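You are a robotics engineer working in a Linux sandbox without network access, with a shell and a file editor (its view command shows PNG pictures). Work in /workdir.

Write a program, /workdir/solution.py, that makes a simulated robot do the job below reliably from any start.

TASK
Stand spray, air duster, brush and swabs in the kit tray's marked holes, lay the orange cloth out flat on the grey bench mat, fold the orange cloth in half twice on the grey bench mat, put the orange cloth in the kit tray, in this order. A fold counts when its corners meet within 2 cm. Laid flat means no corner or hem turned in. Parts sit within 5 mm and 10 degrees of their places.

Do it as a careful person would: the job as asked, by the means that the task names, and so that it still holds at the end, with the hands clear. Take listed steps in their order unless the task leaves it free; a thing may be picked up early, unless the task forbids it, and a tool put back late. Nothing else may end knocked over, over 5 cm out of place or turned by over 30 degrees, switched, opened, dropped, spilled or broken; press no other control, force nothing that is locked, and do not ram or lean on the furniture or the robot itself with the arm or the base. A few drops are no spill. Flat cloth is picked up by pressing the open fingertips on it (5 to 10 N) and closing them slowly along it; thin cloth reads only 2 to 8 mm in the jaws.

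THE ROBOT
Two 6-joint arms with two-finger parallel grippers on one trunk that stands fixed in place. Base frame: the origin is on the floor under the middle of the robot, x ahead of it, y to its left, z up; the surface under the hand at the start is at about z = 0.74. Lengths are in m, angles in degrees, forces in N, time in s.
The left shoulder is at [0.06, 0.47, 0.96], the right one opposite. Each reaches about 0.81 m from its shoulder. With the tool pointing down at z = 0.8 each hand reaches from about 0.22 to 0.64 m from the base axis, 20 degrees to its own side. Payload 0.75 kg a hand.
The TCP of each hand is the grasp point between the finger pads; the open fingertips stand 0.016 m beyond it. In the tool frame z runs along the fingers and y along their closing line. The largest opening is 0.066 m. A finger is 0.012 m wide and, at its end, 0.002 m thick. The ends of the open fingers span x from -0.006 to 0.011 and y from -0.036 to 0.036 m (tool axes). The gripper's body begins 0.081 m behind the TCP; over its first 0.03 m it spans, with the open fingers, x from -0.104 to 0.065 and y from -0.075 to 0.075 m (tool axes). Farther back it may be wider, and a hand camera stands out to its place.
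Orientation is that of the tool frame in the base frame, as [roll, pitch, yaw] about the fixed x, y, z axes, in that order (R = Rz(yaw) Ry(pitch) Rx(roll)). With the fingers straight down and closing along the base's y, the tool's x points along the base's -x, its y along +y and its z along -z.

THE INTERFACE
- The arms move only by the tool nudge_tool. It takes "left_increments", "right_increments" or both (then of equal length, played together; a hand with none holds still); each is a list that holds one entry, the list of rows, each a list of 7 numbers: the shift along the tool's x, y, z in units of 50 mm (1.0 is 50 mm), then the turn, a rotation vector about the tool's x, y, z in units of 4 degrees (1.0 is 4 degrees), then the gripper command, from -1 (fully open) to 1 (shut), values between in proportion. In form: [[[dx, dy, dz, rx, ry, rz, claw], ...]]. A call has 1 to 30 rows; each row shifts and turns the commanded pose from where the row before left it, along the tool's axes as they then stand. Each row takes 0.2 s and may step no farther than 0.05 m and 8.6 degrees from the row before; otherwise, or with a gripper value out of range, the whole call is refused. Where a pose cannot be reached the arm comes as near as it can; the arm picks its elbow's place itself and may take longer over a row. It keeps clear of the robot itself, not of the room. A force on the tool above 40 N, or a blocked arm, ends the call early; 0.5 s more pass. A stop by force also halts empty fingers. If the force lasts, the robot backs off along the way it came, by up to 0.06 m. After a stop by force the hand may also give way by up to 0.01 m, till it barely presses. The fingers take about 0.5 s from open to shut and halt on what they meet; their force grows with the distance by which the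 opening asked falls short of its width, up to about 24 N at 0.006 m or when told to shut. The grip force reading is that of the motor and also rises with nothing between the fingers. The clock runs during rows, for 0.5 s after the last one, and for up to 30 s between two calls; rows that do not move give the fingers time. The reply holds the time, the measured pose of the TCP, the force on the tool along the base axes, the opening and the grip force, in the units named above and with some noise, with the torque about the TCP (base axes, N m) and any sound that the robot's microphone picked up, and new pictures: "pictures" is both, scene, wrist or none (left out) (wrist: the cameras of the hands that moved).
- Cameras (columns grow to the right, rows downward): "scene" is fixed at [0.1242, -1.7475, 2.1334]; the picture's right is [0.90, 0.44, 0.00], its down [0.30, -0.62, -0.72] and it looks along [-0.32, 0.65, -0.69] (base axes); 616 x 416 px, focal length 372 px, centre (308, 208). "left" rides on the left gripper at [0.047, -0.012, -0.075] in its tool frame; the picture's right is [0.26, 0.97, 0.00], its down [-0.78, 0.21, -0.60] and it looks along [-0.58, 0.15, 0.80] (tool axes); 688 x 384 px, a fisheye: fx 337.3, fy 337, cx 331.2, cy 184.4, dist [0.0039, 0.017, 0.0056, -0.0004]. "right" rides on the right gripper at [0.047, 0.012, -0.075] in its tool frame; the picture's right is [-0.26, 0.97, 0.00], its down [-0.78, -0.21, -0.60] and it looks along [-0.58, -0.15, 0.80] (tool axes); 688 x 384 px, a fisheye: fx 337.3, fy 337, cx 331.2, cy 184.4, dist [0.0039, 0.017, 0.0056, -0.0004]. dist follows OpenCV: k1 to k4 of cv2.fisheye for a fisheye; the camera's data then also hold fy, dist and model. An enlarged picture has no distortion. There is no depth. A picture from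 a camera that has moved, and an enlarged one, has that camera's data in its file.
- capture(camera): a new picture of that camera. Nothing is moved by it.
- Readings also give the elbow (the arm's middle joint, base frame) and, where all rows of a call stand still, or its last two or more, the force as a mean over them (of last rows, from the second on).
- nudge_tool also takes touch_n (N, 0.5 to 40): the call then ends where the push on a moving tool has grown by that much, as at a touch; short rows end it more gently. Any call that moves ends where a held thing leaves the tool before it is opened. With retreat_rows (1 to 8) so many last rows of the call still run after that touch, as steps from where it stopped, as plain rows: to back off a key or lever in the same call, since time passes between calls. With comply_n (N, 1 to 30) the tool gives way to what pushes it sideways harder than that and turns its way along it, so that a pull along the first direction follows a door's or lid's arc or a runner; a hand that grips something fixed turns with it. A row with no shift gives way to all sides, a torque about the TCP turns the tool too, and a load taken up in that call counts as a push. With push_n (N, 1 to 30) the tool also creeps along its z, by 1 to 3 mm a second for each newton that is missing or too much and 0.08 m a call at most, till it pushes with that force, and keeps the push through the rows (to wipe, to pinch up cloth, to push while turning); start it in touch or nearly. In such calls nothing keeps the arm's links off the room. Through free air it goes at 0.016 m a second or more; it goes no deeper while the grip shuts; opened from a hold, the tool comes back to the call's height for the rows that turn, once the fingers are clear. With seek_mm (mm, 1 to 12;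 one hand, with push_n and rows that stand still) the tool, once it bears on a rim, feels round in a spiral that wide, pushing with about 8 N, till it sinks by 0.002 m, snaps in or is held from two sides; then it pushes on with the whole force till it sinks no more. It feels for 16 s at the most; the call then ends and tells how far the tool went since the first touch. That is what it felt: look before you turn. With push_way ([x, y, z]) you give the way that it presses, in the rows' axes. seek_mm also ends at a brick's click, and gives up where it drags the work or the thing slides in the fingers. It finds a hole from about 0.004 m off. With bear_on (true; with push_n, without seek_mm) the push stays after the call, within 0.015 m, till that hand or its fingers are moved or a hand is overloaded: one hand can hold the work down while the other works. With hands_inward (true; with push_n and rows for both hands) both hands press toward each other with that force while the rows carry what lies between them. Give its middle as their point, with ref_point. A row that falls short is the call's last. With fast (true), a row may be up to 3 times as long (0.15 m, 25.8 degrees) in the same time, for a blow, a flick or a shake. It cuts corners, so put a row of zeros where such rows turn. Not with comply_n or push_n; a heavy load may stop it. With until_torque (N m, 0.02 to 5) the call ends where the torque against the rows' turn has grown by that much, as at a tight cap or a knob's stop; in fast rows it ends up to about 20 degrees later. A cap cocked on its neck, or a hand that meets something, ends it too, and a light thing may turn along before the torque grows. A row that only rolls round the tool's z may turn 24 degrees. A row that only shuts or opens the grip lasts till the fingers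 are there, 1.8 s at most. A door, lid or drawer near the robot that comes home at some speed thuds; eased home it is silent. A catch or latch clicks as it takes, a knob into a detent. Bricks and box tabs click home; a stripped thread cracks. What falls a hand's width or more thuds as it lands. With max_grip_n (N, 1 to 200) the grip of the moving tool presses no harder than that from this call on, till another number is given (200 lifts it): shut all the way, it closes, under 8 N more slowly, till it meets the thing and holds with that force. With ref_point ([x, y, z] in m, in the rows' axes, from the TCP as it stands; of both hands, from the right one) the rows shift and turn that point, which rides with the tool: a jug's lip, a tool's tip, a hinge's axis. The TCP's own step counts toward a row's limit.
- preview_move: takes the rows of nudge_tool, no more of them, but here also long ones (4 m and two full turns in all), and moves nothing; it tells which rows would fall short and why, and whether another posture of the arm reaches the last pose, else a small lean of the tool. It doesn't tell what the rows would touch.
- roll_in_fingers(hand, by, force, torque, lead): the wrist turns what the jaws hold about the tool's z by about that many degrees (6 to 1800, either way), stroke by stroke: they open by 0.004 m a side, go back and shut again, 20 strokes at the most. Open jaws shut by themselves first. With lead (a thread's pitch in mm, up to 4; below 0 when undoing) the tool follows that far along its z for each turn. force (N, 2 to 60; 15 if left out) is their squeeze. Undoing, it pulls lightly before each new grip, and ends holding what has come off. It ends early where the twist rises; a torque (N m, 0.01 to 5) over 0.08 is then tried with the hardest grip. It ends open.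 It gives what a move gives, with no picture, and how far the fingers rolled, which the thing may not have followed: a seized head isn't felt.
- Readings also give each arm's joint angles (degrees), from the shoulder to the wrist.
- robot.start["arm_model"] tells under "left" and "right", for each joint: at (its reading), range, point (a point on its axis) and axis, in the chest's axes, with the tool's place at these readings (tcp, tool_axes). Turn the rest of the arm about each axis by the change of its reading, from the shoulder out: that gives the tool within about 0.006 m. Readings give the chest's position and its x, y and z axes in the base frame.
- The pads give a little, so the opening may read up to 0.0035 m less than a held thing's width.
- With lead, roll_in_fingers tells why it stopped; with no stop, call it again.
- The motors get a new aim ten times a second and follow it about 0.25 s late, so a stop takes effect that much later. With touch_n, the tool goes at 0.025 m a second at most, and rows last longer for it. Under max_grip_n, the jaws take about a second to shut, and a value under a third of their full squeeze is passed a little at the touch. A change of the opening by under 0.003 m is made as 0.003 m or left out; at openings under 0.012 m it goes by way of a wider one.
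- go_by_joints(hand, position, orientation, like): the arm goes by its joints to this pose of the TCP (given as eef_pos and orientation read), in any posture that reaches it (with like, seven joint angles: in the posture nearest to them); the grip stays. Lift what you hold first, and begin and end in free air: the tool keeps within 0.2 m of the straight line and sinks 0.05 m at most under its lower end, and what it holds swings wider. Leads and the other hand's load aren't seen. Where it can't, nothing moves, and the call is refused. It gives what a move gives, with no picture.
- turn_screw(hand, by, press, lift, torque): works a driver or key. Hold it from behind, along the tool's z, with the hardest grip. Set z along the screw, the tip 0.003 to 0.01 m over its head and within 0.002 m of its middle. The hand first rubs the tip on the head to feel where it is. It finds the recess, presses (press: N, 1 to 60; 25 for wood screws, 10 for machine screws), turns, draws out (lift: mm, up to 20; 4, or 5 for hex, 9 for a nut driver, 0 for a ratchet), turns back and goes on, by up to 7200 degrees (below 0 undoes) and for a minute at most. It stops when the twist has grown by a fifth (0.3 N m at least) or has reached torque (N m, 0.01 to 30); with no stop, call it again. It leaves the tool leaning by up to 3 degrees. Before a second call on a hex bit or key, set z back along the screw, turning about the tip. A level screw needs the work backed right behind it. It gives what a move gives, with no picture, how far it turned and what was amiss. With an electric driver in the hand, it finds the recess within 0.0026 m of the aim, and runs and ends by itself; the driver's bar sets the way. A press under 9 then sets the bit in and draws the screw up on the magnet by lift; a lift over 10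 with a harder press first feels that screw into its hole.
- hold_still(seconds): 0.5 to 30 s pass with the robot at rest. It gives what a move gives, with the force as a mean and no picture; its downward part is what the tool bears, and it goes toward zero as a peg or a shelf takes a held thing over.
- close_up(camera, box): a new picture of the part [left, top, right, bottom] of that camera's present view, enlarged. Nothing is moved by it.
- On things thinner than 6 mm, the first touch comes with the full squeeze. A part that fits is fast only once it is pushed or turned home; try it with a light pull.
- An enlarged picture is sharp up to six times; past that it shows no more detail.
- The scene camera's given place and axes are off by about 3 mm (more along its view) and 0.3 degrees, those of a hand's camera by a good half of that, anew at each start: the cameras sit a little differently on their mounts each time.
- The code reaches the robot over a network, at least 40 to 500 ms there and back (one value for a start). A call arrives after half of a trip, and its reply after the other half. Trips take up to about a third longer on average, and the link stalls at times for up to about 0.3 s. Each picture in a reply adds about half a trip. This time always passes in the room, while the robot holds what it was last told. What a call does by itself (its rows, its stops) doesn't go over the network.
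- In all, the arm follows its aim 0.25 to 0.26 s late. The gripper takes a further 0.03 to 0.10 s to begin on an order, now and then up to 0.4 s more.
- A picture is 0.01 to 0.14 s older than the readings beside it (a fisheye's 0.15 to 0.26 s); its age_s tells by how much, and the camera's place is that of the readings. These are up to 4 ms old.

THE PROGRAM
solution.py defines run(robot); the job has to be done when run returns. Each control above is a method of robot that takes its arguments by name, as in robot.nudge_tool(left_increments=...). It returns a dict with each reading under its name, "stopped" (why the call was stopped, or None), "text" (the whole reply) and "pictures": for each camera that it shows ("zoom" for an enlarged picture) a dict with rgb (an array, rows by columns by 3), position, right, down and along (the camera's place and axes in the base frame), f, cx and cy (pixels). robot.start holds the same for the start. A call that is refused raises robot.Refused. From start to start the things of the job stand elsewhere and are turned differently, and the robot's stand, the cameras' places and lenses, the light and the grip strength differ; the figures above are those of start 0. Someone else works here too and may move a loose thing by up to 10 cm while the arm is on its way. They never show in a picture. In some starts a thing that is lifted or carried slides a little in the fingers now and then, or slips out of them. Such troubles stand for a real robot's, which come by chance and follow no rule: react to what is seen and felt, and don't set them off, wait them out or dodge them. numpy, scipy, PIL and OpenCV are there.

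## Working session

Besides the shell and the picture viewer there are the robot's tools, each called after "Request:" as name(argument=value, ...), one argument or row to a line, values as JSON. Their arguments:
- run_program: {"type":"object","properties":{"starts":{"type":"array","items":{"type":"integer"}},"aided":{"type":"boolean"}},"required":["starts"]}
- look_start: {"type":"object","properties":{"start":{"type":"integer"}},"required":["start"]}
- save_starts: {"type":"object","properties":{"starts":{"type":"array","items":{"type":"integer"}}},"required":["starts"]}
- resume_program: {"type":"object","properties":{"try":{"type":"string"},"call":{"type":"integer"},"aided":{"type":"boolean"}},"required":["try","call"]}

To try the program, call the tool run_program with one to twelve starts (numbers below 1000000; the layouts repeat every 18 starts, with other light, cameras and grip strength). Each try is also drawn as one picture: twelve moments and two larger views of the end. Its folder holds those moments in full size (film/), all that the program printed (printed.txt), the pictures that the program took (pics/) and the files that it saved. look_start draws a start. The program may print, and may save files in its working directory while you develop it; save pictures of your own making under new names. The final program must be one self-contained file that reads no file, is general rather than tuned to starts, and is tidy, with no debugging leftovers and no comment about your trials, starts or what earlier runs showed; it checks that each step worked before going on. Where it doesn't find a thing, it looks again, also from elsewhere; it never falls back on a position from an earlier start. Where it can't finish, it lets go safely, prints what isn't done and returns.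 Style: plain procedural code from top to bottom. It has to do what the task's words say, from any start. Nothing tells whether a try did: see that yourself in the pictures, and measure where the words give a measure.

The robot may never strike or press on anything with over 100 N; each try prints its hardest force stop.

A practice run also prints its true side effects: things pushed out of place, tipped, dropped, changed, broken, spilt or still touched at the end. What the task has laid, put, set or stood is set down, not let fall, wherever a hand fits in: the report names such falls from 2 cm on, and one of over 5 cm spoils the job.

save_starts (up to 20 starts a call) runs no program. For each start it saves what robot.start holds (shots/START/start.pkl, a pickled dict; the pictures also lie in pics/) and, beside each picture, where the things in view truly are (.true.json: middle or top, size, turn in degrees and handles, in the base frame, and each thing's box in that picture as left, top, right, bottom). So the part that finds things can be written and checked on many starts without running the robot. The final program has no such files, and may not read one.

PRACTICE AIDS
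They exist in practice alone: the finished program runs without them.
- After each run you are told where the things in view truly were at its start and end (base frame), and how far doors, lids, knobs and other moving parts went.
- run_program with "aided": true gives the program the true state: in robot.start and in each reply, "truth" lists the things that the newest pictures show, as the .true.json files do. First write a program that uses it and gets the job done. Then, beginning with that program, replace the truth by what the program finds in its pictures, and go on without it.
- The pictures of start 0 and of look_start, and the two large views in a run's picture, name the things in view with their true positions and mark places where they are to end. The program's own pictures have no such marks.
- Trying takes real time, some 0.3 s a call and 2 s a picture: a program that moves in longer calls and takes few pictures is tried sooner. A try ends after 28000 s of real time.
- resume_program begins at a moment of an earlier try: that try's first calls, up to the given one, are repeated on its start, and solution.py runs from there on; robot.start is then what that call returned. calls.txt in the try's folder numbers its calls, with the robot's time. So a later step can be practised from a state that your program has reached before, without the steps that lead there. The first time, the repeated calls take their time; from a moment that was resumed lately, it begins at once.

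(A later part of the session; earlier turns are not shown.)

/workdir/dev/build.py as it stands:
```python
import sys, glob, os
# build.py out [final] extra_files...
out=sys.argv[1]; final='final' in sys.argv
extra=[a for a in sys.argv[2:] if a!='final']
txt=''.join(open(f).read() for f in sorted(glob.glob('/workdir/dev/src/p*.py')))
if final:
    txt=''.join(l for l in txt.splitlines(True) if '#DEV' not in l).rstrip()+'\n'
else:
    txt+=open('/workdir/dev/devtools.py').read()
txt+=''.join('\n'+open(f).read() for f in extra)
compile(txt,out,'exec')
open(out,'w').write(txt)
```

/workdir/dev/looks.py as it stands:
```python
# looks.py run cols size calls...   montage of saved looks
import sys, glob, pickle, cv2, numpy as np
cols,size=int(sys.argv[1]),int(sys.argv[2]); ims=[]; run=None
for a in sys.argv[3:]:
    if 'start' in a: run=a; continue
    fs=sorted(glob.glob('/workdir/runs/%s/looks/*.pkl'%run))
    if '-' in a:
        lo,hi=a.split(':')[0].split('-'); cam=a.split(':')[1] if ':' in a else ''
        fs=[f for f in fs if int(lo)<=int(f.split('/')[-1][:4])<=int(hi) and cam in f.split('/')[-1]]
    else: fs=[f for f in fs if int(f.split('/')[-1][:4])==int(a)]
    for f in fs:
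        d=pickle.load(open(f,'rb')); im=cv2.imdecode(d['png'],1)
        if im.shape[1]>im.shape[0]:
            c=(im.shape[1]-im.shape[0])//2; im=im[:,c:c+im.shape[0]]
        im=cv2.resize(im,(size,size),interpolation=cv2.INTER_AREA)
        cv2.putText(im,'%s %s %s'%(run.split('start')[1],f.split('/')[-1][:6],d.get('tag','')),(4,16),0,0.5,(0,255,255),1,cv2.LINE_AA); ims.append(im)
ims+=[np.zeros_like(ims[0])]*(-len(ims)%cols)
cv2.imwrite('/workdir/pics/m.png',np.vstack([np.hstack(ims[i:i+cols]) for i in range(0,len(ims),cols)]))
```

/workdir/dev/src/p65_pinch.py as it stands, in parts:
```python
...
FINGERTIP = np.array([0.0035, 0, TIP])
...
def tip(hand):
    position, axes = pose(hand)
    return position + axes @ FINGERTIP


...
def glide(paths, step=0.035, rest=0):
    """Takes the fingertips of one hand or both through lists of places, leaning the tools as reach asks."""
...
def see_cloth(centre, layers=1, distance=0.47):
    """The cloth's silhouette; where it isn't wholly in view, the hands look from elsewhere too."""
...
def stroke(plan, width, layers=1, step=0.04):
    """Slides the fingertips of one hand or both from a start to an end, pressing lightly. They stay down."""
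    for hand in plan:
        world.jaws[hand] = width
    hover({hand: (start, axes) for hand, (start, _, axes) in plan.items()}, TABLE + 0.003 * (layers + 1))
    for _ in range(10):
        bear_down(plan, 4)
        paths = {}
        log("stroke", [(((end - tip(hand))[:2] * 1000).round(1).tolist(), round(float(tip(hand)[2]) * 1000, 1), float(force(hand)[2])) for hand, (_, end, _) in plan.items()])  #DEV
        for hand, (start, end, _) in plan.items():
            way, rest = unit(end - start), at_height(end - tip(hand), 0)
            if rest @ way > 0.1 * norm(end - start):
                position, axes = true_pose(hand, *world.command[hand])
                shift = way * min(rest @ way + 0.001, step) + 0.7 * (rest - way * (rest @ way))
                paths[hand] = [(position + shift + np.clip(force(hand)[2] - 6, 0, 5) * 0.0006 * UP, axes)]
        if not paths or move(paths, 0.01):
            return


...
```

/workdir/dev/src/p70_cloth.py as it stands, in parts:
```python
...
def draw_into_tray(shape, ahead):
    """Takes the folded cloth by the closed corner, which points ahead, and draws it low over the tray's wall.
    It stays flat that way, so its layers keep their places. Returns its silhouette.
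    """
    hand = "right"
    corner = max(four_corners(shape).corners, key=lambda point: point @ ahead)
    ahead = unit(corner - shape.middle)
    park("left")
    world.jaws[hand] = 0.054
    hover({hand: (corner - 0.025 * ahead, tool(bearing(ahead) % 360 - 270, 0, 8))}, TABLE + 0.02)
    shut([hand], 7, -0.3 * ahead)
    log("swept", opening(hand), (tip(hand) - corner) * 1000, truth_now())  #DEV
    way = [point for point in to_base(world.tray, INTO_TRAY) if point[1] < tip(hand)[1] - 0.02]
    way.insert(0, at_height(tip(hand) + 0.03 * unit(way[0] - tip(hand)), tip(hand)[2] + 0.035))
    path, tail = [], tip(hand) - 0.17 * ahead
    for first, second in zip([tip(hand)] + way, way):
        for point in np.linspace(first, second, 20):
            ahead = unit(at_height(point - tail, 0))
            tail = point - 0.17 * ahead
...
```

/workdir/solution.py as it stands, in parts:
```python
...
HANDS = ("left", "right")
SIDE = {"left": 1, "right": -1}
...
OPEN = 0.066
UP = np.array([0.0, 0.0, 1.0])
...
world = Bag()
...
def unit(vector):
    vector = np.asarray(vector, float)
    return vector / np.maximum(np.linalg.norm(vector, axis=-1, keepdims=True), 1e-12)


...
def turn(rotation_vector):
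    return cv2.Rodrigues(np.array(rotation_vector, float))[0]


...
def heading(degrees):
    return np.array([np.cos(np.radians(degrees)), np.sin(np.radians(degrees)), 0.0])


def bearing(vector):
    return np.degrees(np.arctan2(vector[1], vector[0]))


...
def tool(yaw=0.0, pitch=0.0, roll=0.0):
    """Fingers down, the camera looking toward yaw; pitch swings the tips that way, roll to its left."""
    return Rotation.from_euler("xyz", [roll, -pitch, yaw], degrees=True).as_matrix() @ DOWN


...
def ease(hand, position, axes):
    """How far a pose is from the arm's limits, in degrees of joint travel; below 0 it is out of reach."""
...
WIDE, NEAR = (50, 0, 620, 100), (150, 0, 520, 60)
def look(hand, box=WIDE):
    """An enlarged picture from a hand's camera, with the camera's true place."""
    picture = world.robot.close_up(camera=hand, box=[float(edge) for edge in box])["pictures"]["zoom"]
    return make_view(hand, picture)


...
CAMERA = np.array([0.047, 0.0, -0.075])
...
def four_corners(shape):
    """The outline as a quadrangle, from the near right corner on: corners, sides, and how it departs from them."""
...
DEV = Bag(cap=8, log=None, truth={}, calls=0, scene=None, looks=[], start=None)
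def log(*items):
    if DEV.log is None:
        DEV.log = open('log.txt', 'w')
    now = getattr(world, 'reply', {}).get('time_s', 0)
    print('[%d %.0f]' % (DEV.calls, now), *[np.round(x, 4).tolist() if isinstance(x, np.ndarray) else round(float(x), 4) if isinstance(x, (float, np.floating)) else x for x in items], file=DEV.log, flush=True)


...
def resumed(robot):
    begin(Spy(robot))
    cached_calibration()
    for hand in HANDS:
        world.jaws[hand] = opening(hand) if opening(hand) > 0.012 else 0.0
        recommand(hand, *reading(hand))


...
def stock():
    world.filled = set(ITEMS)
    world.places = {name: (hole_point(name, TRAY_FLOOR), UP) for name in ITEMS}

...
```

View /workdir/pics/m.png

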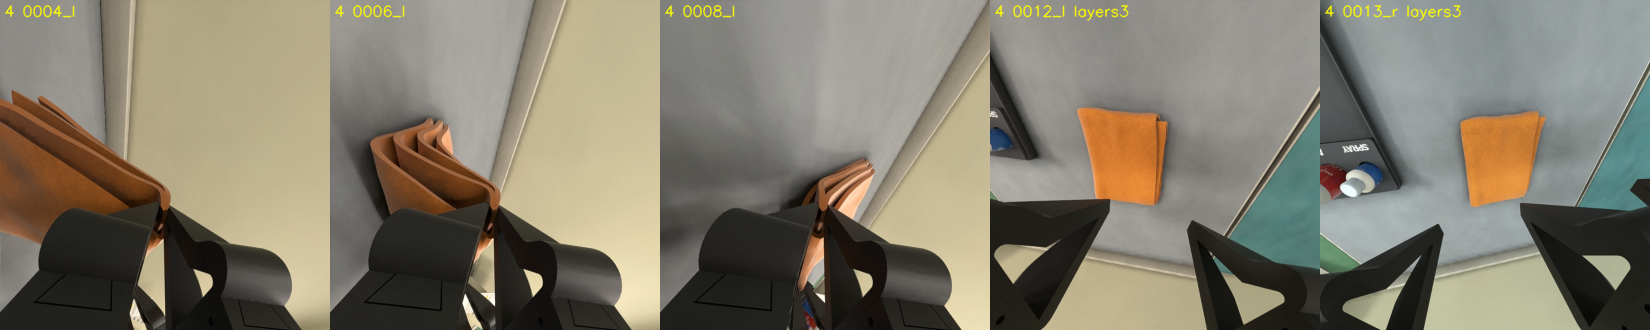

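```bash
cd /workdir; cat > dev/e30.py <<'EOF'
def peek(shape, tag):
    DEV.tag = tag
    corner = four_corners(shape).corners[2]
    for yaw, pitch in ((-135, 0), (-135, 25)):
        axes = tool(yaw, pitch)
        world.jaws['left'] = OPEN
        position = corner - 0.03 * heading(45) - axes @ (CAMERA + [-0.05, 0, 0.2])
        log('ease', ease('left', position, axes))
        glide({'left': [(position + axes @ FINGERTIP, axes)]}, 0.04, rest=2)
        look('left', WIDE)
    DEV.tag = ''


def run(robot):
    resumed(robot)
    stock()
    shape = see_cloth((0.45, 0.04), 3, 0.34)
    peek(shape, 'before')
    corners = four_corners(shape).corners
    along = unit(corners[1:3].sum(0) - corners[::3].sum(0))
    across = np.cross(UP, along)
    holds = {hand: turn(UP * np.radians(bearing(along))) @ tool(90 * SIDE[hand], -pitch) for hand, pitch in zip(HANDS, (10, 18))}
    starts = {hand: corners[::3].mean(0) + 0.06 * along + SIDE[hand] * 0.05 * across for hand in HANDS}
    stroke({hand: (starts[hand], starts[hand] - 0.022 * along, holds[hand]) for hand in HANDS}, 0.02, 4, 0.01)
    glide({hand: [(tip(hand) + 0.05 * UP, holds[hand])] for hand in HANDS}, 0.02)
    shape = see_cloth((0.45, 0.04), 3, 0.34)
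    peek(shape, 'after')
    shape = draw_into_tray(shape, heading(225))
EOF
sed -i 's/for hand, (_, end, _) in plan.items()\])  #DEV/for hand, (_, end, _) in plan.items()], truth_now() if layers > 1 else "")  #DEV/' dev/src/p65_pinch.py; sed -i 's/shut(\[hand\], 7, -0.3 \* ahead)/shut([hand], 7, -0.45 * ahead)/' dev/src/p70_cloth.py; python3 dev/build.py solution.py dev/e30.py; sed -n '349,353p' runs/057_start4/calls.txt
```

```text
349 486.6 s nudge_tool
350 493.0 s nudge_tool
351 493.1 s close_up
352 493.4 s close_up
353 495.6 s nudge_tool
```

Request:
resume_program(
  try="057_start4",
  call=352,
  aided=true,
)

```text
start 4: the program ran to its end; ended at 574 s after 44 calls; force stops 0; side effects: none; picture: runs/059_start4/film.png
truly, at the start (base frame, m): screen spray bottle middle [0.259, 0.098, 0.795], turned 136.0 degrees; air duster can middle [0.602, 0.207, 0.802], turned -110.0 degrees; keyboard brush middle [0.29, 0.163, 0.788], turned -58.0 degrees; swab tube middle [0.378, 0.142, 0.783], turned -144.0 degrees; orange cloth middle [0.449, -0.031, 0.759], its own corners [[0.348, 0.009, 0.767], [0.433, -0.053, 0.743], [0.527, -0.183, 0.748], [0.535, 0.1, 0.745]], 38% lying open; grey bench mat top [0.484, -0.048, 0.74], turned -90.0 degrees; kit tray top [0.315, -0.29, 0.744], turned -90.0 degrees; kit tray middle [0.355, -0.29, 0.757], turned -90.0 degrees
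truly, at the end (base frame, m): screen spray bottle middle [0.473, -0.211, 0.799], turned 98.0 degrees; air duster can middle [0.471, -0.267, 0.806], turned -105.0 degrees; keyboard brush middle [0.471, -0.323, 0.792], turned -67.0 degrees; swab tube middle [0.471, -0.371, 0.787], turned -132.0 degrees; orange cloth middle [0.341, -0.291, 0.758], its own corners [[0.294, -0.19, 0.747], [0.307, -0.185, 0.751], [0.322, -0.194, 0.758], [0.306, -0.206, 0.763]], 26% lying open; kit tray top [0.315, -0.29, 0.744], turned -90.0 degrees; kit tray middle [0.355, -0.29, 0.757], turned -90.0 degrees; key cap middle [0.275, -0.527, 0.757], turned 0.0 degrees; key cap middle [0.315, -0.527, 0.757], turned -90.0 degrees; key cap middle [0.355, -0.527, 0.757], turned -90.0 degrees; key cap middle [0.395, -0.527, 0.757], turned -90.0 degrees; key cap middle [0.275, -0.565, 0.757], turned -90.0 degrees; key cap middle [0.315, -0.565, 0.757], turned -90.0 degrees; key cap middle [0.355, -0.565, 0.757], turned 0.0 degrees; key cap middle [0.435, -0.527, 0.757], turned -90.0 degrees; white drying board middle [0.355, -0.565, 0.749], turned -90.0 degrees
```

```bash
cd /workdir; cat runs/059*/log.txt | cut -c1-260; python3 dev/looks.py 5 380 059_start4 0-200
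```

```text
[5 497] SEEN cover 0.27 mid [444, 33] sides [166, 155, 153, 155] diag [218, 226] bends [66, 80, 73, 47] dent 2 bulge 8 turn 1 
[5 497]   TRUE 0.27 top 0.769 sides [22, 5, 11, 19] diag [27, 9] [[499, 115, 743], [519, 105, 743], [524, 105, 748], [518, 114, 754]] SPREAD 27
[5 497] ease 3.0166
[7 503] ease -25.606
[13 518] stroke [([-22.1, -3.6], 753.3, 6.4), ([-20.8, 2.0], 751.7, 4.8)] ([[499, 115, 743], [519, 105, 743], [523, 105, 748], [515, 114, 755]], 0.27, 0.771)
[14 519] stroke [([-22.3, -3.0], 752.7, 7.9), ([-20.3, 2.5], 750.6, 5.6)] ([[499, 115, 743], [519, 105, 743], [523, 105, 748], [515, 114, 756]], 0.27, 0.773)
[15 520] stroke [([-15.0, -2.4], 753.0, 6.4), ([-16.6, 3.6], 750.8, 4.8)] ([[499, 115, 743], [519, 105, 743], [521, 106, 748], [509, 113, 758]], 0.27, 0.773)
[16 521] stroke [([-9.3, -1.4], 753.2, 6.0), ([-11.1, 3.8], 750.5, 6.0)] ([[498, 115, 743], [517, 105, 743], [518, 105, 749], [504, 112, 759]], 0.27, 0.774)
[17 522] stroke [([2.7, 0.1], 752.5, 6.5), ([-4.7, 3.6], 750.7, 4.5)] ([[497, 115, 743], [512, 105, 743], [511, 106, 753], [492, 113, 759]], 0.27, 0.774)
[18 523] stroke [([3.6, 0.2], 752.6, 6.4), ([-2.2, 3.5], 750.5, 5.3)] ([[497, 115, 743], [512, 105, 743], [511, 105, 753], [492, 112, 759]], 0.27, 0.775)
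[19 524] stroke [([3.6, 0.2], 752.7, 7.7), ([-1.7, 3.1], 750.3, 5.6)] ([[497, 115, 743], [512, 105, 743], [511, 105, 752], [492, 112, 759]], 0.27, 0.775)
[23 530] SEEN cover 0.27 mid [428, 33] sides [156, 149, 163, 141] diag [214, 217] bends [52, 77, 60, 48] dent 1 bulge 13 turn 2 
[23 530]   TRUE 0.27 top 0.775 sides [16, 1, 19, 8] diag [15, 20] [[498, 115, 743], [510, 105, 743], [509, 105, 753], [491, 112, 760]] SPREAD 20
[23 530] ease 5.2119
[25 536] ease -4.4101
[37 555] swept 0.0084 [28.8855, 28.6936, 7.7645] ([[498, 115, 743], [510, 105, 743], [509, 105, 753], [491, 109, 760]], 0.25, 0.778)
[38 561] drawn 0.0077 ([[296, -192, 747], [309, -188, 751], [324, -198, 758], [309, -210, 763]], 0.25, 0.787)
[43 573] end cloth [[0.296, -0.192, 0.747], [0.309, -0.188, 0.751], [0.324, -0.197, 0.758], [0.308, -0.208, 0.763]] 0.26 0.784
[43 573] SEEN cover 0.28 mid [347, -292] sides [150, 144, 150, 166] diag [212, 218] bends [71, 40, 69, 56] dent 1 bulge 14 turn -20 
[43 573]   TRUE 0.26 top 0.784 sides [14, 17, 20, 20] diag [28, 21] [[296, -192, 747], [309, -188, 751], [324, -197, 758], [308, -208, 763]] SPREAD 28
```

View /workdir/pics/m.png

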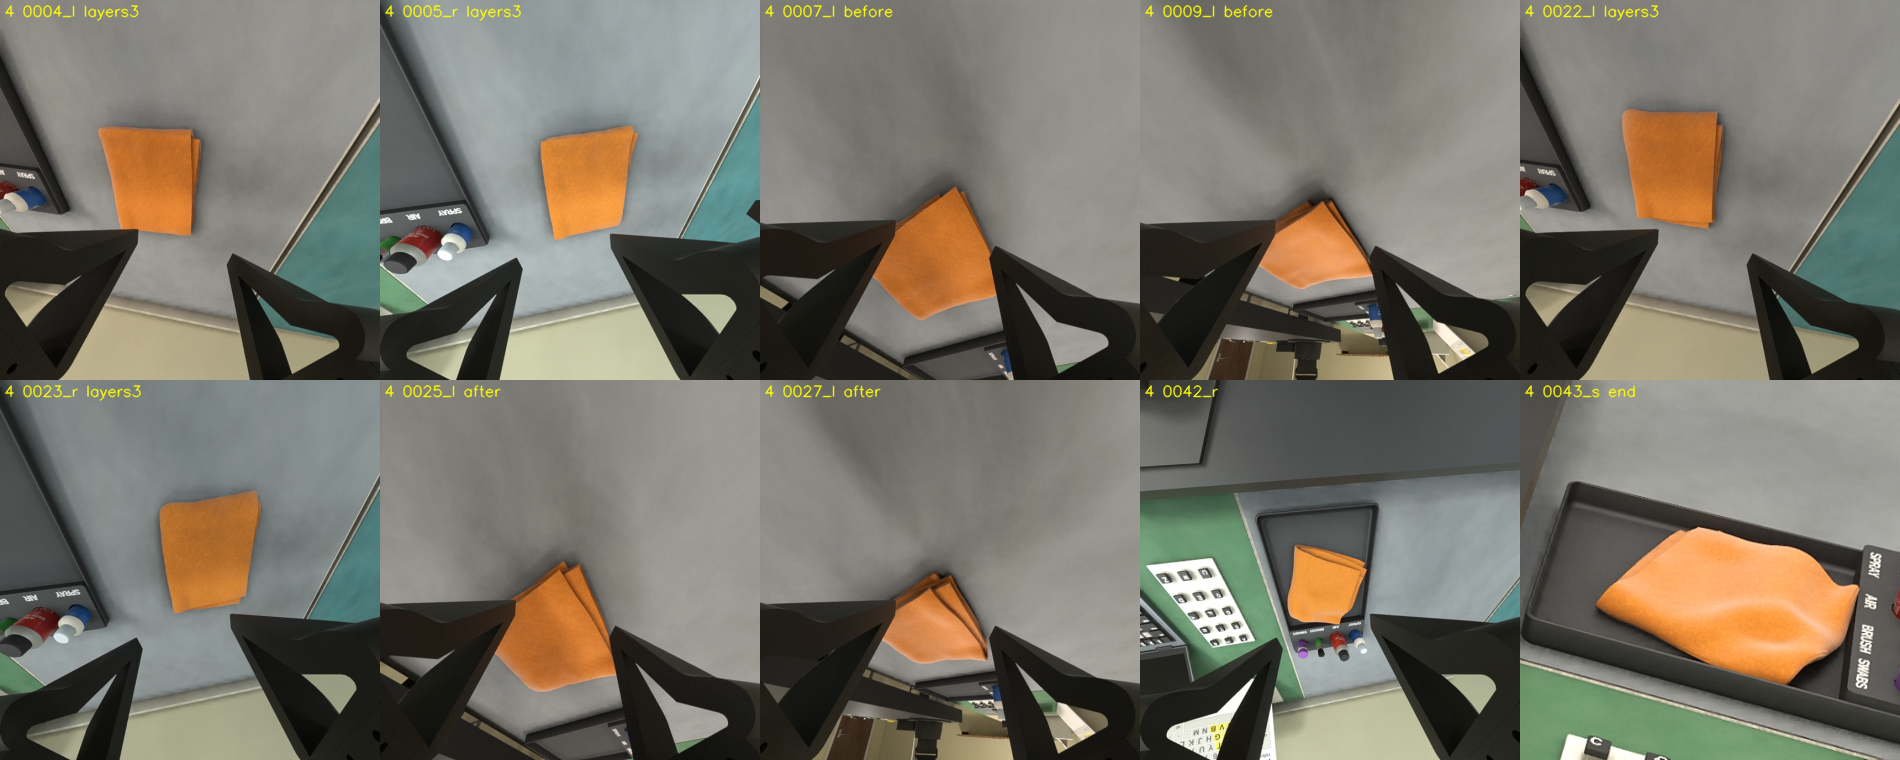

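```bash
cd /workdir && wc -l dev/src/*.py && cat dev/src/p70*.py
```

```text
   195 dev/src/p10_base.py
   118 dev/src/p20_move.py
   353 dev/src/p30_look.py
    34 dev/src/p35_survey.py
   186 dev/src/p40_things.py
   147 dev/src/p45_room.py
   438 dev/src/p50_items.py
    73 dev/src/p60_outline.py
   238 dev/src/p65_pinch.py
   344 dev/src/p70_cloth.py
    59 dev/src/p80_run.py
  2185 total
# ---------------------------------------------------------------- laying the cloth out

def tray_side():
    """The y of the tray's left side."""
    return to_base(world.tray, box_points(*((-half, half) for half in TRAY_HALF), (0, 0)))[:, 1].max()


def work_centre():
    return np.array([0.43, max(0.0, tray_side() + 0.21), TABLE])


def plan_lift(shape, hem):
    """The best pinches for both hands at the ends of a stretch of the outline, or None."""
    plans = []
    for ends in (hem.ends, hem.ends[::-1]):
        if abs(90 - bearing(ends[0] - ends[1]) % 360) > 120 and bearing(ends[0] - ends[1]) % 360 < 330:
            continue
        ways = [pinches(hand, shape, end, ends[0] - ends[1])[:10] for hand, end in zip(HANDS, ends)]
        for grips in sorted(product(*ways), key=lambda pair: pair[0].cost + pair[1].cost):
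            across = grips[0].point - grips[1].point
            swing = (270 - bearing(across)) % 360 - 180
            if (all(abs(grip.yaw + swing + 45 * SIDE[hand]) < 135 for hand, grip in zip(HANDS, grips))
                    and hands_gap(*(tip_pose(grip.point, grip.axes) for grip in grips)) > 0.03):
                outward = np.cross(across, UP) @ (shape.middle - grips[0].point) < 0
                span = min(norm(first - second) for first in grips[0].tips for second in grips[1].tips)
                plans.append(Bag(grips=dict(zip(HANDS, grips)), swing=swing, outward=outward,
                                 half=(span + hem.length - norm(ends[0] - ends[1])) / 2 + 0.005,
                                 loss=0.5 * (grips[0].cost + grips[1].cost) + 0.0001 * abs(swing) + 0.012 * outward))
                break
    return min(plans, key=lambda plan: plan.loss, default=None)


def lift_and_lay(plan):
    """Hangs the cloth from both hands and draws it out over the mat, with the held hem leading."""
    pinch({hand: (grip.point, grip.axes) for hand, grip in plan.grips.items()})
    glide({hand: [(at_height(grip.point, ABOVE_ALL), grip.axes)] for hand, grip in plan.grips.items()}, 0.03)
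    holds = {hand: tool(grip.yaw + plan.swing) for hand, grip in plan.grips.items()}
    frame, half = (0.0, work_centre()[1], 0.0), plan.half
    aside = frame[1] - half - SHOULDER["right"][1]
    if plan.outward:
        far = min(0.61, SHOULDER["right"][0] + np.sqrt(0.68 ** 2 - aside ** 2))
        hang = [(0.40, 0.99, half - 0.01, 0), (0.25, 1.05, half, 0)]
        lay = [(0.29, 1.02, half, 0), (0.34, 0.97, half, 0), (far - 0.1, 0.83, half, 15), (far, 0.762, half, 25)]
    else:
        far = min(0.66, SHOULDER["right"][0] + np.sqrt(0.715 ** 2 - aside ** 2))
        near = max(0.28, world.mat[0] - MAT_HALF[0] + 0.065)
        hang = [(0.45, 1.0, half - 0.01, 0), (far, 1.05, half, 30)]
        lay = [(far - 0.06, 1.015, half, 25), (near + 0.12, 0.84, half, 0), (near + 0.045, 0.785, half, -20),
               (near, 0.762, half, -25)]
    carry_cloth(frame, hang, holds, rest=2)
    film((0.48, frame[1], 0.9), tag="hang")  #DEV
    carry_cloth(frame, lay, holds)
    unpinch(HANDS, 0.03)
    return to_base(frame, [(lay[-1][0], side * half, TABLE) for side in (1, -1)])


def plan_stroke(shape):
    """The longest way to draw the open cloth along by the corners of its near or its far hem, or None."""
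    form = four_corners(shape)
    if shape.cover < 0.83 or form.sides.min() < 0.25 or abs(form.turned) > 15:
        return None
    along = unit(form.corners[1:3].sum(0) - form.corners[::3].sum(0))
    for length, (way, ends) in product((0.08, 0.065, 0.05, 0.035), ((1, [2, 1]), (-1, [3, 0]))):
        corners, plan = form.corners[ends], {}
        for hand, corner in zip(HANDS, corners):
            outward = np.cross(UP, along) * SIDE[hand]
            near = level_grid(corner[:2] - 0.05, corner[:2] + 0.05, TABLE, CELL).reshape(-1, 3)
            start = near[np.argmin(norm(near - corner + 0.018 * (way * along + outward)) + (depth_in(shape, near) < 0.015))]
            end = corners.mean(0) + length * way * along + (CLOTH / 2 + 0.004) * outward + start - corner
            for pitch, yaw in product(way * np.array([10, 20, 30]), SIDE[hand] * np.array([0, -30, -60])):
                axes = tool(yaw, pitch)
                if hand not in plan and feasible(hand, [tip_pose(point, axes) for point in np.linspace(start, end, 3)], 0.02):
                    plan[hand] = start, end, axes
        if (len(plan) == 2 and norm(corners[0] - corners[1]) > 0.275 and form.bends[ends].min() > 50
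                and (abs(to_frame(world.mat, [end for _, end, _ in plan.values()])[:, :2]) < np.subtract(MAT_HALF, 0.035)).all()):
            return plan
    return None


def stroke_out(plan):
    """Slides the cloth along under the fingertips, which pulls out ripples and unrolls what is tucked under behind."""
    stroke(plan, 0.014)
    glide({hand: [(tip(hand) + 0.05 * UP, axes)] for hand, (_, _, axes) in plan.items()}, 0.02)


def fetch(shape):
    """Draws the cloth toward the middle of the free mat with one hand."""
    shift = work_centre() - shape.middle
    for point in sorted(shape.outline[::12], key=lambda point: -point @ shift):
        end = np.clip(point + shift, (0.3, work_centre()[1] - 0.12, 0), (0.58, work_centre()[1] + 0.2, 1))
        for hand in sorted(HANDS, key=lambda hand: norm(end - SHOULDER[hand])):
            for grip in pinches(hand, shape, point, np.zeros(3))[:1] if norm((end - SHOULDER[hand])[:2]) < 0.68 else ():
                log("fetch", hand, grip.point, end)  #DEV
                park(OTHER[hand])
                pinch({hand: (grip.point, grip.axes)})
                high = ABOVE_ALL if room(np.linspace(grip.point, end, 12) + 0.04 * UP).min() < 0.06 else TABLE + 0.04
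                glide({hand: [(at_height(grip.point, high), grip.axes), (at_height(end, high), grip.axes),
                              (at_height(end, TABLE + 0.018), grip.axes)]}, 0.025)
                unpinch([hand])
                return
    raise Failed("no hand can get at the orange cloth")


def on_mat(shape):
    return (abs(to_frame(world.mat, shape.outline)[:, :2]) < MAT_HALF).all() and room(shape.outline + 0.01 * UP).min() > 0


def lies_flat(shape, slack):
    """Whether the cloth lies square to the robot as a full square, with no corner or hem turned in."""
    form = four_corners(shape)
    return (on_mat(shape) and abs(form.turned) < 20
            and shape.cover > 0.95 - 2 * slack and form.bends.min() > 61 - 500 * slack and form.dent < 0.012 + slack
            and form.sides.min() > CLOTH - 0.013 - slack and form.diagonals.min() > np.sqrt(2) * CLOTH - 0.014 - slack)


def lay_anew(shape, tried):
    """Lifts the cloth by its likeliest hem and lays it, or else fetches it nearer. Returns where the held hem lies."""
    hems = likely_hems(shape)
    # A stretch that was held last time, or missed, without the cloth coming open is less likely a hem.
    for hem in hems:
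        hem.score -= (norm(tried[:, :, None] - hem.ends).min(1).max(1) < 0.07).sum() * (0.08 if shape.cover < 0.85 else 0.02)
    hems = sorted(hems, key=lambda hem: -hem.score)[:5]
    value, plan = -1, None
    for hem in hems:
        option = plan_lift(shape, hem) if hem.score - 0.03 > value else None
        if option and hem.score - option.loss > value:
            value, plan = hem.score - option.loss, option
    log("hems", [(round(float(each.score), 3), each.ends[:, :2].round(3).tolist()) for each in hems[:3]], value, plan and (round(float(plan.swing)), bool(plan.outward), float(plan.half), [(g.point[:2].round(3).tolist(), int(g.yaw)) for g in plan.grips.values()]))  #DEV
    if plan is None or (value < hems[0].score - 0.09 and norm(shape.middle - work_centre()) > 0.06 and not world.fetched):
        world.fetched = True
        fetch(shape)
        return tried[:0]
    world.fetched = False
    try:
        return lift_and_lay(plan)[None]
    except Missed as trouble:
        log("MISSED", trouble)  #DEV
        drop_cloth()
        return np.vstack([tried, [[grip.point for grip in plan.grips.values()]]])


def lay_out(shape):
    """Lays the cloth anew and strokes it out until it is flat. Returns its silhouette."""
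    tried, strokes, world.fetched = np.empty((0, 2, 3)), 0, False
    for attempt in range(30):
        if lies_flat(shape, 0.001 * np.clip(attempt - 5, 0, 8)) and len(plan_first_fold(shape)) == 2:
            return shape
        DEV.attempts = getattr(DEV, "attempts", 0) + 1  #DEV
        if DEV.attempts > DEV.cap: break  #DEV
        plan = plan_stroke(shape) if strokes < 3 else None
        try:
            if plan:
                strokes += 1
                log("STROKE", [(a[:2].round(3).tolist(), b[:2].round(3).tolist(), tool_angles(h, c).round().tolist()) for h, (a, b, c) in plan.items()])  #DEV
                stroke_out(plan)
            else:
                strokes, tried = 0, lay_anew(shape, tried)
        except Missed as trouble:
            log("MISSED", trouble)  #DEV
            drop_cloth()
        shape = see_cloth(work_centre())
    raise Failed("the orange cloth could not be laid out flat")


# ---------------------------------------------------------------- folding
# Each fold is made by pinching both ends of its line, so that the halves hang side by side, and
# drawing them out over the mat. The half that ends on top tends to come out longer.

def on_outline(shape, point, way):
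    """Where the outline crosses the line that goes from inside through a point."""
    line = point + np.arange(-0.03, 0.03, 0.0005)[:, None] * way
    return line[max(np.count_nonzero(depth_in(shape, line) > CELL / 2) - 1, 0)]


def plan_first_fold(shape):
    """The pinches at the middles of the left and the right hem, as far as the hands can get there."""
    corners, plan = four_corners(shape).corners, {}
    middles = {"right": corners[:2].mean(0), "left": corners[2:].mean(0)}
    across = unit(middles["left"] - middles["right"])
    for hand, pitch in product(HANDS, (8, 16, 24, 32)):
        point = on_outline(shape, middles[hand], across * SIDE[hand]) - 0.018 * SIDE[hand] * across
        axes = tool(bearing(-SIDE[hand] * across), pitch)
        if hand not in plan and feasible(hand, [tip_pose(point, axes)], 0.05):
            plan[hand] = point, axes
    return plan


def frame_between(left, right):
    """The frame midway between two points, with the first on its left."""
    return (*(left + right)[:2] / 2, np.radians(bearing(left - right) - 90))


def fold_first(shape):
    """Folds the flat cloth into a strip that lies along x, its open side to the left. Returns its silhouette."""
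    plan = plan_first_fold(shape)
    pinch(plan, 0.05)
    log("held", [(tip(hand) * 1000).round().astype(int).tolist() for hand in HANDS], truth_now())  #DEV
    holds, half = {hand: tool(-90 * SIDE[hand], 8) for hand in HANDS}, CLOTH / 2 - 0.011
    carry_cloth(frame_between(*(plan[hand][0] for hand in HANDS)), [(0, 0.84, half, 0), (0, 0.91, half, 0)], holds, 0.025)
    there = (0.42, max(tray_side() + 0.215, min(0.11, world.mat[1] + MAT_HALF[1] - 0.135)), -np.pi / 2)
    carry_cloth((0.43, there[1], -np.pi / 4), [(-0.02, 0.915, half, 0)], holds)
    carry_cloth(there, [(-0.1, 0.91, half, 0)], holds, rest=3)
    holds["left"] = tool(-90, -20)
    carry_cloth(there, [(-0.065, 0.875, half, 0), (0.04, 0.785, half, 0), (0.085, 0.76, half, 0)], holds, 0.025)
    unpinch(HANDS)
    return see_cloth(there, 2, 0.42)


def sides_of(strip):
    """Points on the strip's closed and open side, at a fifth, half and four fifths of its length."""
    corners = four_corners(strip).corners
    across = np.cross(UP, unit(corners[1:3].sum(0) - corners[::3].sum(0)))
    return [np.array([on_outline(strip, near + share * (far - near), way * across) for share in (0.2, 0.5, 0.8)])
            for near, far, way in ((*corners[:2], -1), (*corners[:1:-1], 1))]


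def folded_once(shape):
    form, widths = four_corners(shape), norm(np.subtract(*sides_of(shape)))
    log("widths", widths)  #DEV
    return (on_mat(shape) and abs(form.sides[::2] - CLOTH).max() < 0.014 and 0.14 < widths.min() and widths.max() < 0.169
            and form.dent < 0.014 and form.bulge < 0.022 and abs(form.turned) < 12)


# The fingertips' run-up to the strip's lower hem: how far outside it and how high. They pass over
# the lower layer and push the upper one back.
RUN_UP = [(0.046, 0.05), (0.046, 0.035), (0.039, 0.018), (0.027, 0.010), (0.014, 0.008), (0.0, 0.008)]
PRESSED_LAYER = 0.0024


def outer_hem(point, outward):
    """Where the left hand's camera sees the cloth end, near a point of its outline."""
    steps = np.arange(-0.045, 0.025, 0.0005)
    grid = (at_height(point, TABLE + 0.003) + steps[:, None, None] * outward
            + np.linspace(-0.015, 0.015, 7)[:, None] * np.cross(UP, outward))
    covered = cloth_votes([look("left", NEAR)], grid)[0] > 0.5
    if not covered.any(0).all():
        raise Missed("the cloth's hem is not where it was")
    return point + outward * np.median(np.where(covered, steps[:, None], -1).max(0))


def take_lower_hem(opened, closed, axes):
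    """Pinches the strip's lower layer alone at its open side, while the right hand draws the upper one back.

    A pinch takes only what the fingertips touch; the upper layer rides on the lower.
    """
    across = unit(opened - closed)
    world.jaws["left"] = 0.044
    hover({"left": (opened + 0.03 * across, axes["left"])}, TABLE + 0.004)
    bear_down(["left"], 4)
    floor, inset, drawn = tip("left")[2], 0.011, 0.02
    start = closed + 0.026 * across
    for _ in range(4):
        glide({"left": [(at_height(tip("left"), TABLE + 0.03), axes["left"]), (opened + 0.02 * across + 0.07 * UP, axes["left"])]}, 0.02, rest=2)
        log("hem before", (outer_hem(opened, across) - opened) @ across)  #DEV
        if drawn:
            stroke({"right": (start, start - drawn * across, axes["right"])}, 0.047, 2, 0.015)
            start = at_height(tip("right"), TABLE)
        goal = outer_hem(opened, across) - inset * across
        log("hem after", (goal - opened) @ across + inset, truth_now())  #DEV
        for out, up in RUN_UP:
            settle({"left": tip_pose(at_height(goal + out * across, floor + up), axes["left"])}, tries=1)
        log("slid", (tip("left") - at_height(goal, floor)) * 1000)  #DEV
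        bear_down(["left"], 9)
        layers = round((tip("left")[2] - floor) / PRESSED_LAYER)
        log("lower", layers, (tip("left") - at_height(goal, floor)) * 1000, force("left"), truth_now())  #DEV
        look("left", WIDE)  #DEV
        if layers == 1:
            shut(["left"], 9)
            return
        inset, drawn = (inset + 0.005, 0.0) if layers < 1 else (inset, 0.007)
    raise Missed("the cloth's lower hem could not be bared")


def fold_second(shape):
    """Folds the strip into a square with its closed corner at the near right. Returns its silhouette."""
    closed, opened = (side[1] for side in sides_of(shape))
    holds = {"left": tool(-90, 10), "right": tool(-90, -20)}
    axes = {hand: turn(UP * frame_between(opened, closed)[2]) @ holds[hand] for hand in HANDS}
    log("sides", closed, opened)  #DEV
    take_lower_hem(opened, closed, axes)
    pinch({"right": (tip("right"), axes["right"])}, 0.047, layers=2)
    log("held", [opening(hand) for hand in HANDS], [(tip(hand) * 1000).round().astype(int).tolist() for hand in HANDS], truth_now())  #DEV
    if not holds_cloth("left"):
        raise Missed("the cloth's lower hem could not be pinched")
    half = norm((tip("left") - tip("right"))[:2]) / 2 + 0.003
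    carry_cloth(frame_between(*map(tip, HANDS)), [(0, 0.84, half, 0), (0, 0.93, half, 0)], holds, 0.025)
    there = (0.48, max(0.04, tray_side() + 0.2), 0.0)
    carry_cloth(there, [(0.085, 0.92, half, 15)], holds, rest=3)
    look("left", WIDE)  #DEV
    film((0.55, there[1], 0.85), 0.15, tag="hang2")  #DEV
    # The more the left hand trails, the less the layers shift as they bend at its jaws.
    carry_cloth(there, [(0.05, 0.885, half, 20, 15), (-0.055, 0.795, half, 40, 15), (-0.10, 0.772, half, 52, 15)], holds, 0.025)
    unpinch(HANDS)
    return see_cloth((0.45, there[1]), 3, 0.34)


def folded_twice(shape):
    form = four_corners(shape)
    return (0.135 < form.sides.min() and form.sides.max() < 0.172 and form.diagonals.max() < 0.232
            and max(form.dent, form.bulge) < 0.016)


# ---------------------------------------------------------------- putting the cloth in the tray

# The way of the cloth's closed corner in the tray's frame: over the left wall, then across the basin.
INTO_TRAY = [(-0.075, 0.16, 0.815), (-0.08, 0.10, 0.825), (-0.07, 0.03, 0.82), (-0.025, -0.04, 0.795), (0.025, -0.072, 0.765)]


def in_tray(shape):
    local = to_frame(world.tray, shape.outline)
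    return (local[:, :2] > -np.add(TRAY_HALF, 0.004)).all() and (local[:, :2] < (RACK_X[0] + 0.012, TRAY_HALF[1] + 0.004)).all()


def draw_into_tray(shape, ahead):
    """Takes the folded cloth by the closed corner, which points ahead, and draws it low over the tray's wall.

    It stays flat that way, so its layers keep their places. Returns its silhouette.
    """
    hand = "right"
    corner = max(four_corners(shape).corners, key=lambda point: point @ ahead)
    ahead = unit(corner - shape.middle)
    park("left")
    world.jaws[hand] = 0.054
    hover({hand: (corner - 0.025 * ahead, tool(bearing(ahead) % 360 - 270, 0, 8))}, TABLE + 0.02)
    shut([hand], 7, -0.45 * ahead)
    log("swept", opening(hand), (tip(hand) - corner) * 1000, truth_now())  #DEV
    way = [point for point in to_base(world.tray, INTO_TRAY) if point[1] < tip(hand)[1] - 0.02]
    way.insert(0, at_height(tip(hand) + 0.03 * unit(way[0] - tip(hand)), tip(hand)[2] + 0.035))
    path, tail = [], tip(hand) - 0.17 * ahead
    for first, second in zip([tip(hand)] + way, way):
        for point in np.linspace(first, second, 20):
            ahead = unit(at_height(point - tail, 0))
            tail = point - 0.17 * ahead
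        path.append((second, tool(bearing(ahead) % 360 - 270, np.interp(to_frame(world.tray, second)[0], (-0.07, 0.025), (0, 14)))))
    glide({hand: path}, 0.02)
    log("drawn", opening(hand), truth_now())  #DEV
    unpinch([hand], 0.04)
    views = watch(to_base(world.tray, (-0.04, 0.06, 0)), 0.4, [hand])
    film((world.tray[0] - 0.03, world.tray[1], 0.78), 0.15, "end")  #DEV
    shape = silhouette(views, TABLE + 0.016)
    report(shape)  #DEV
    return shape
```

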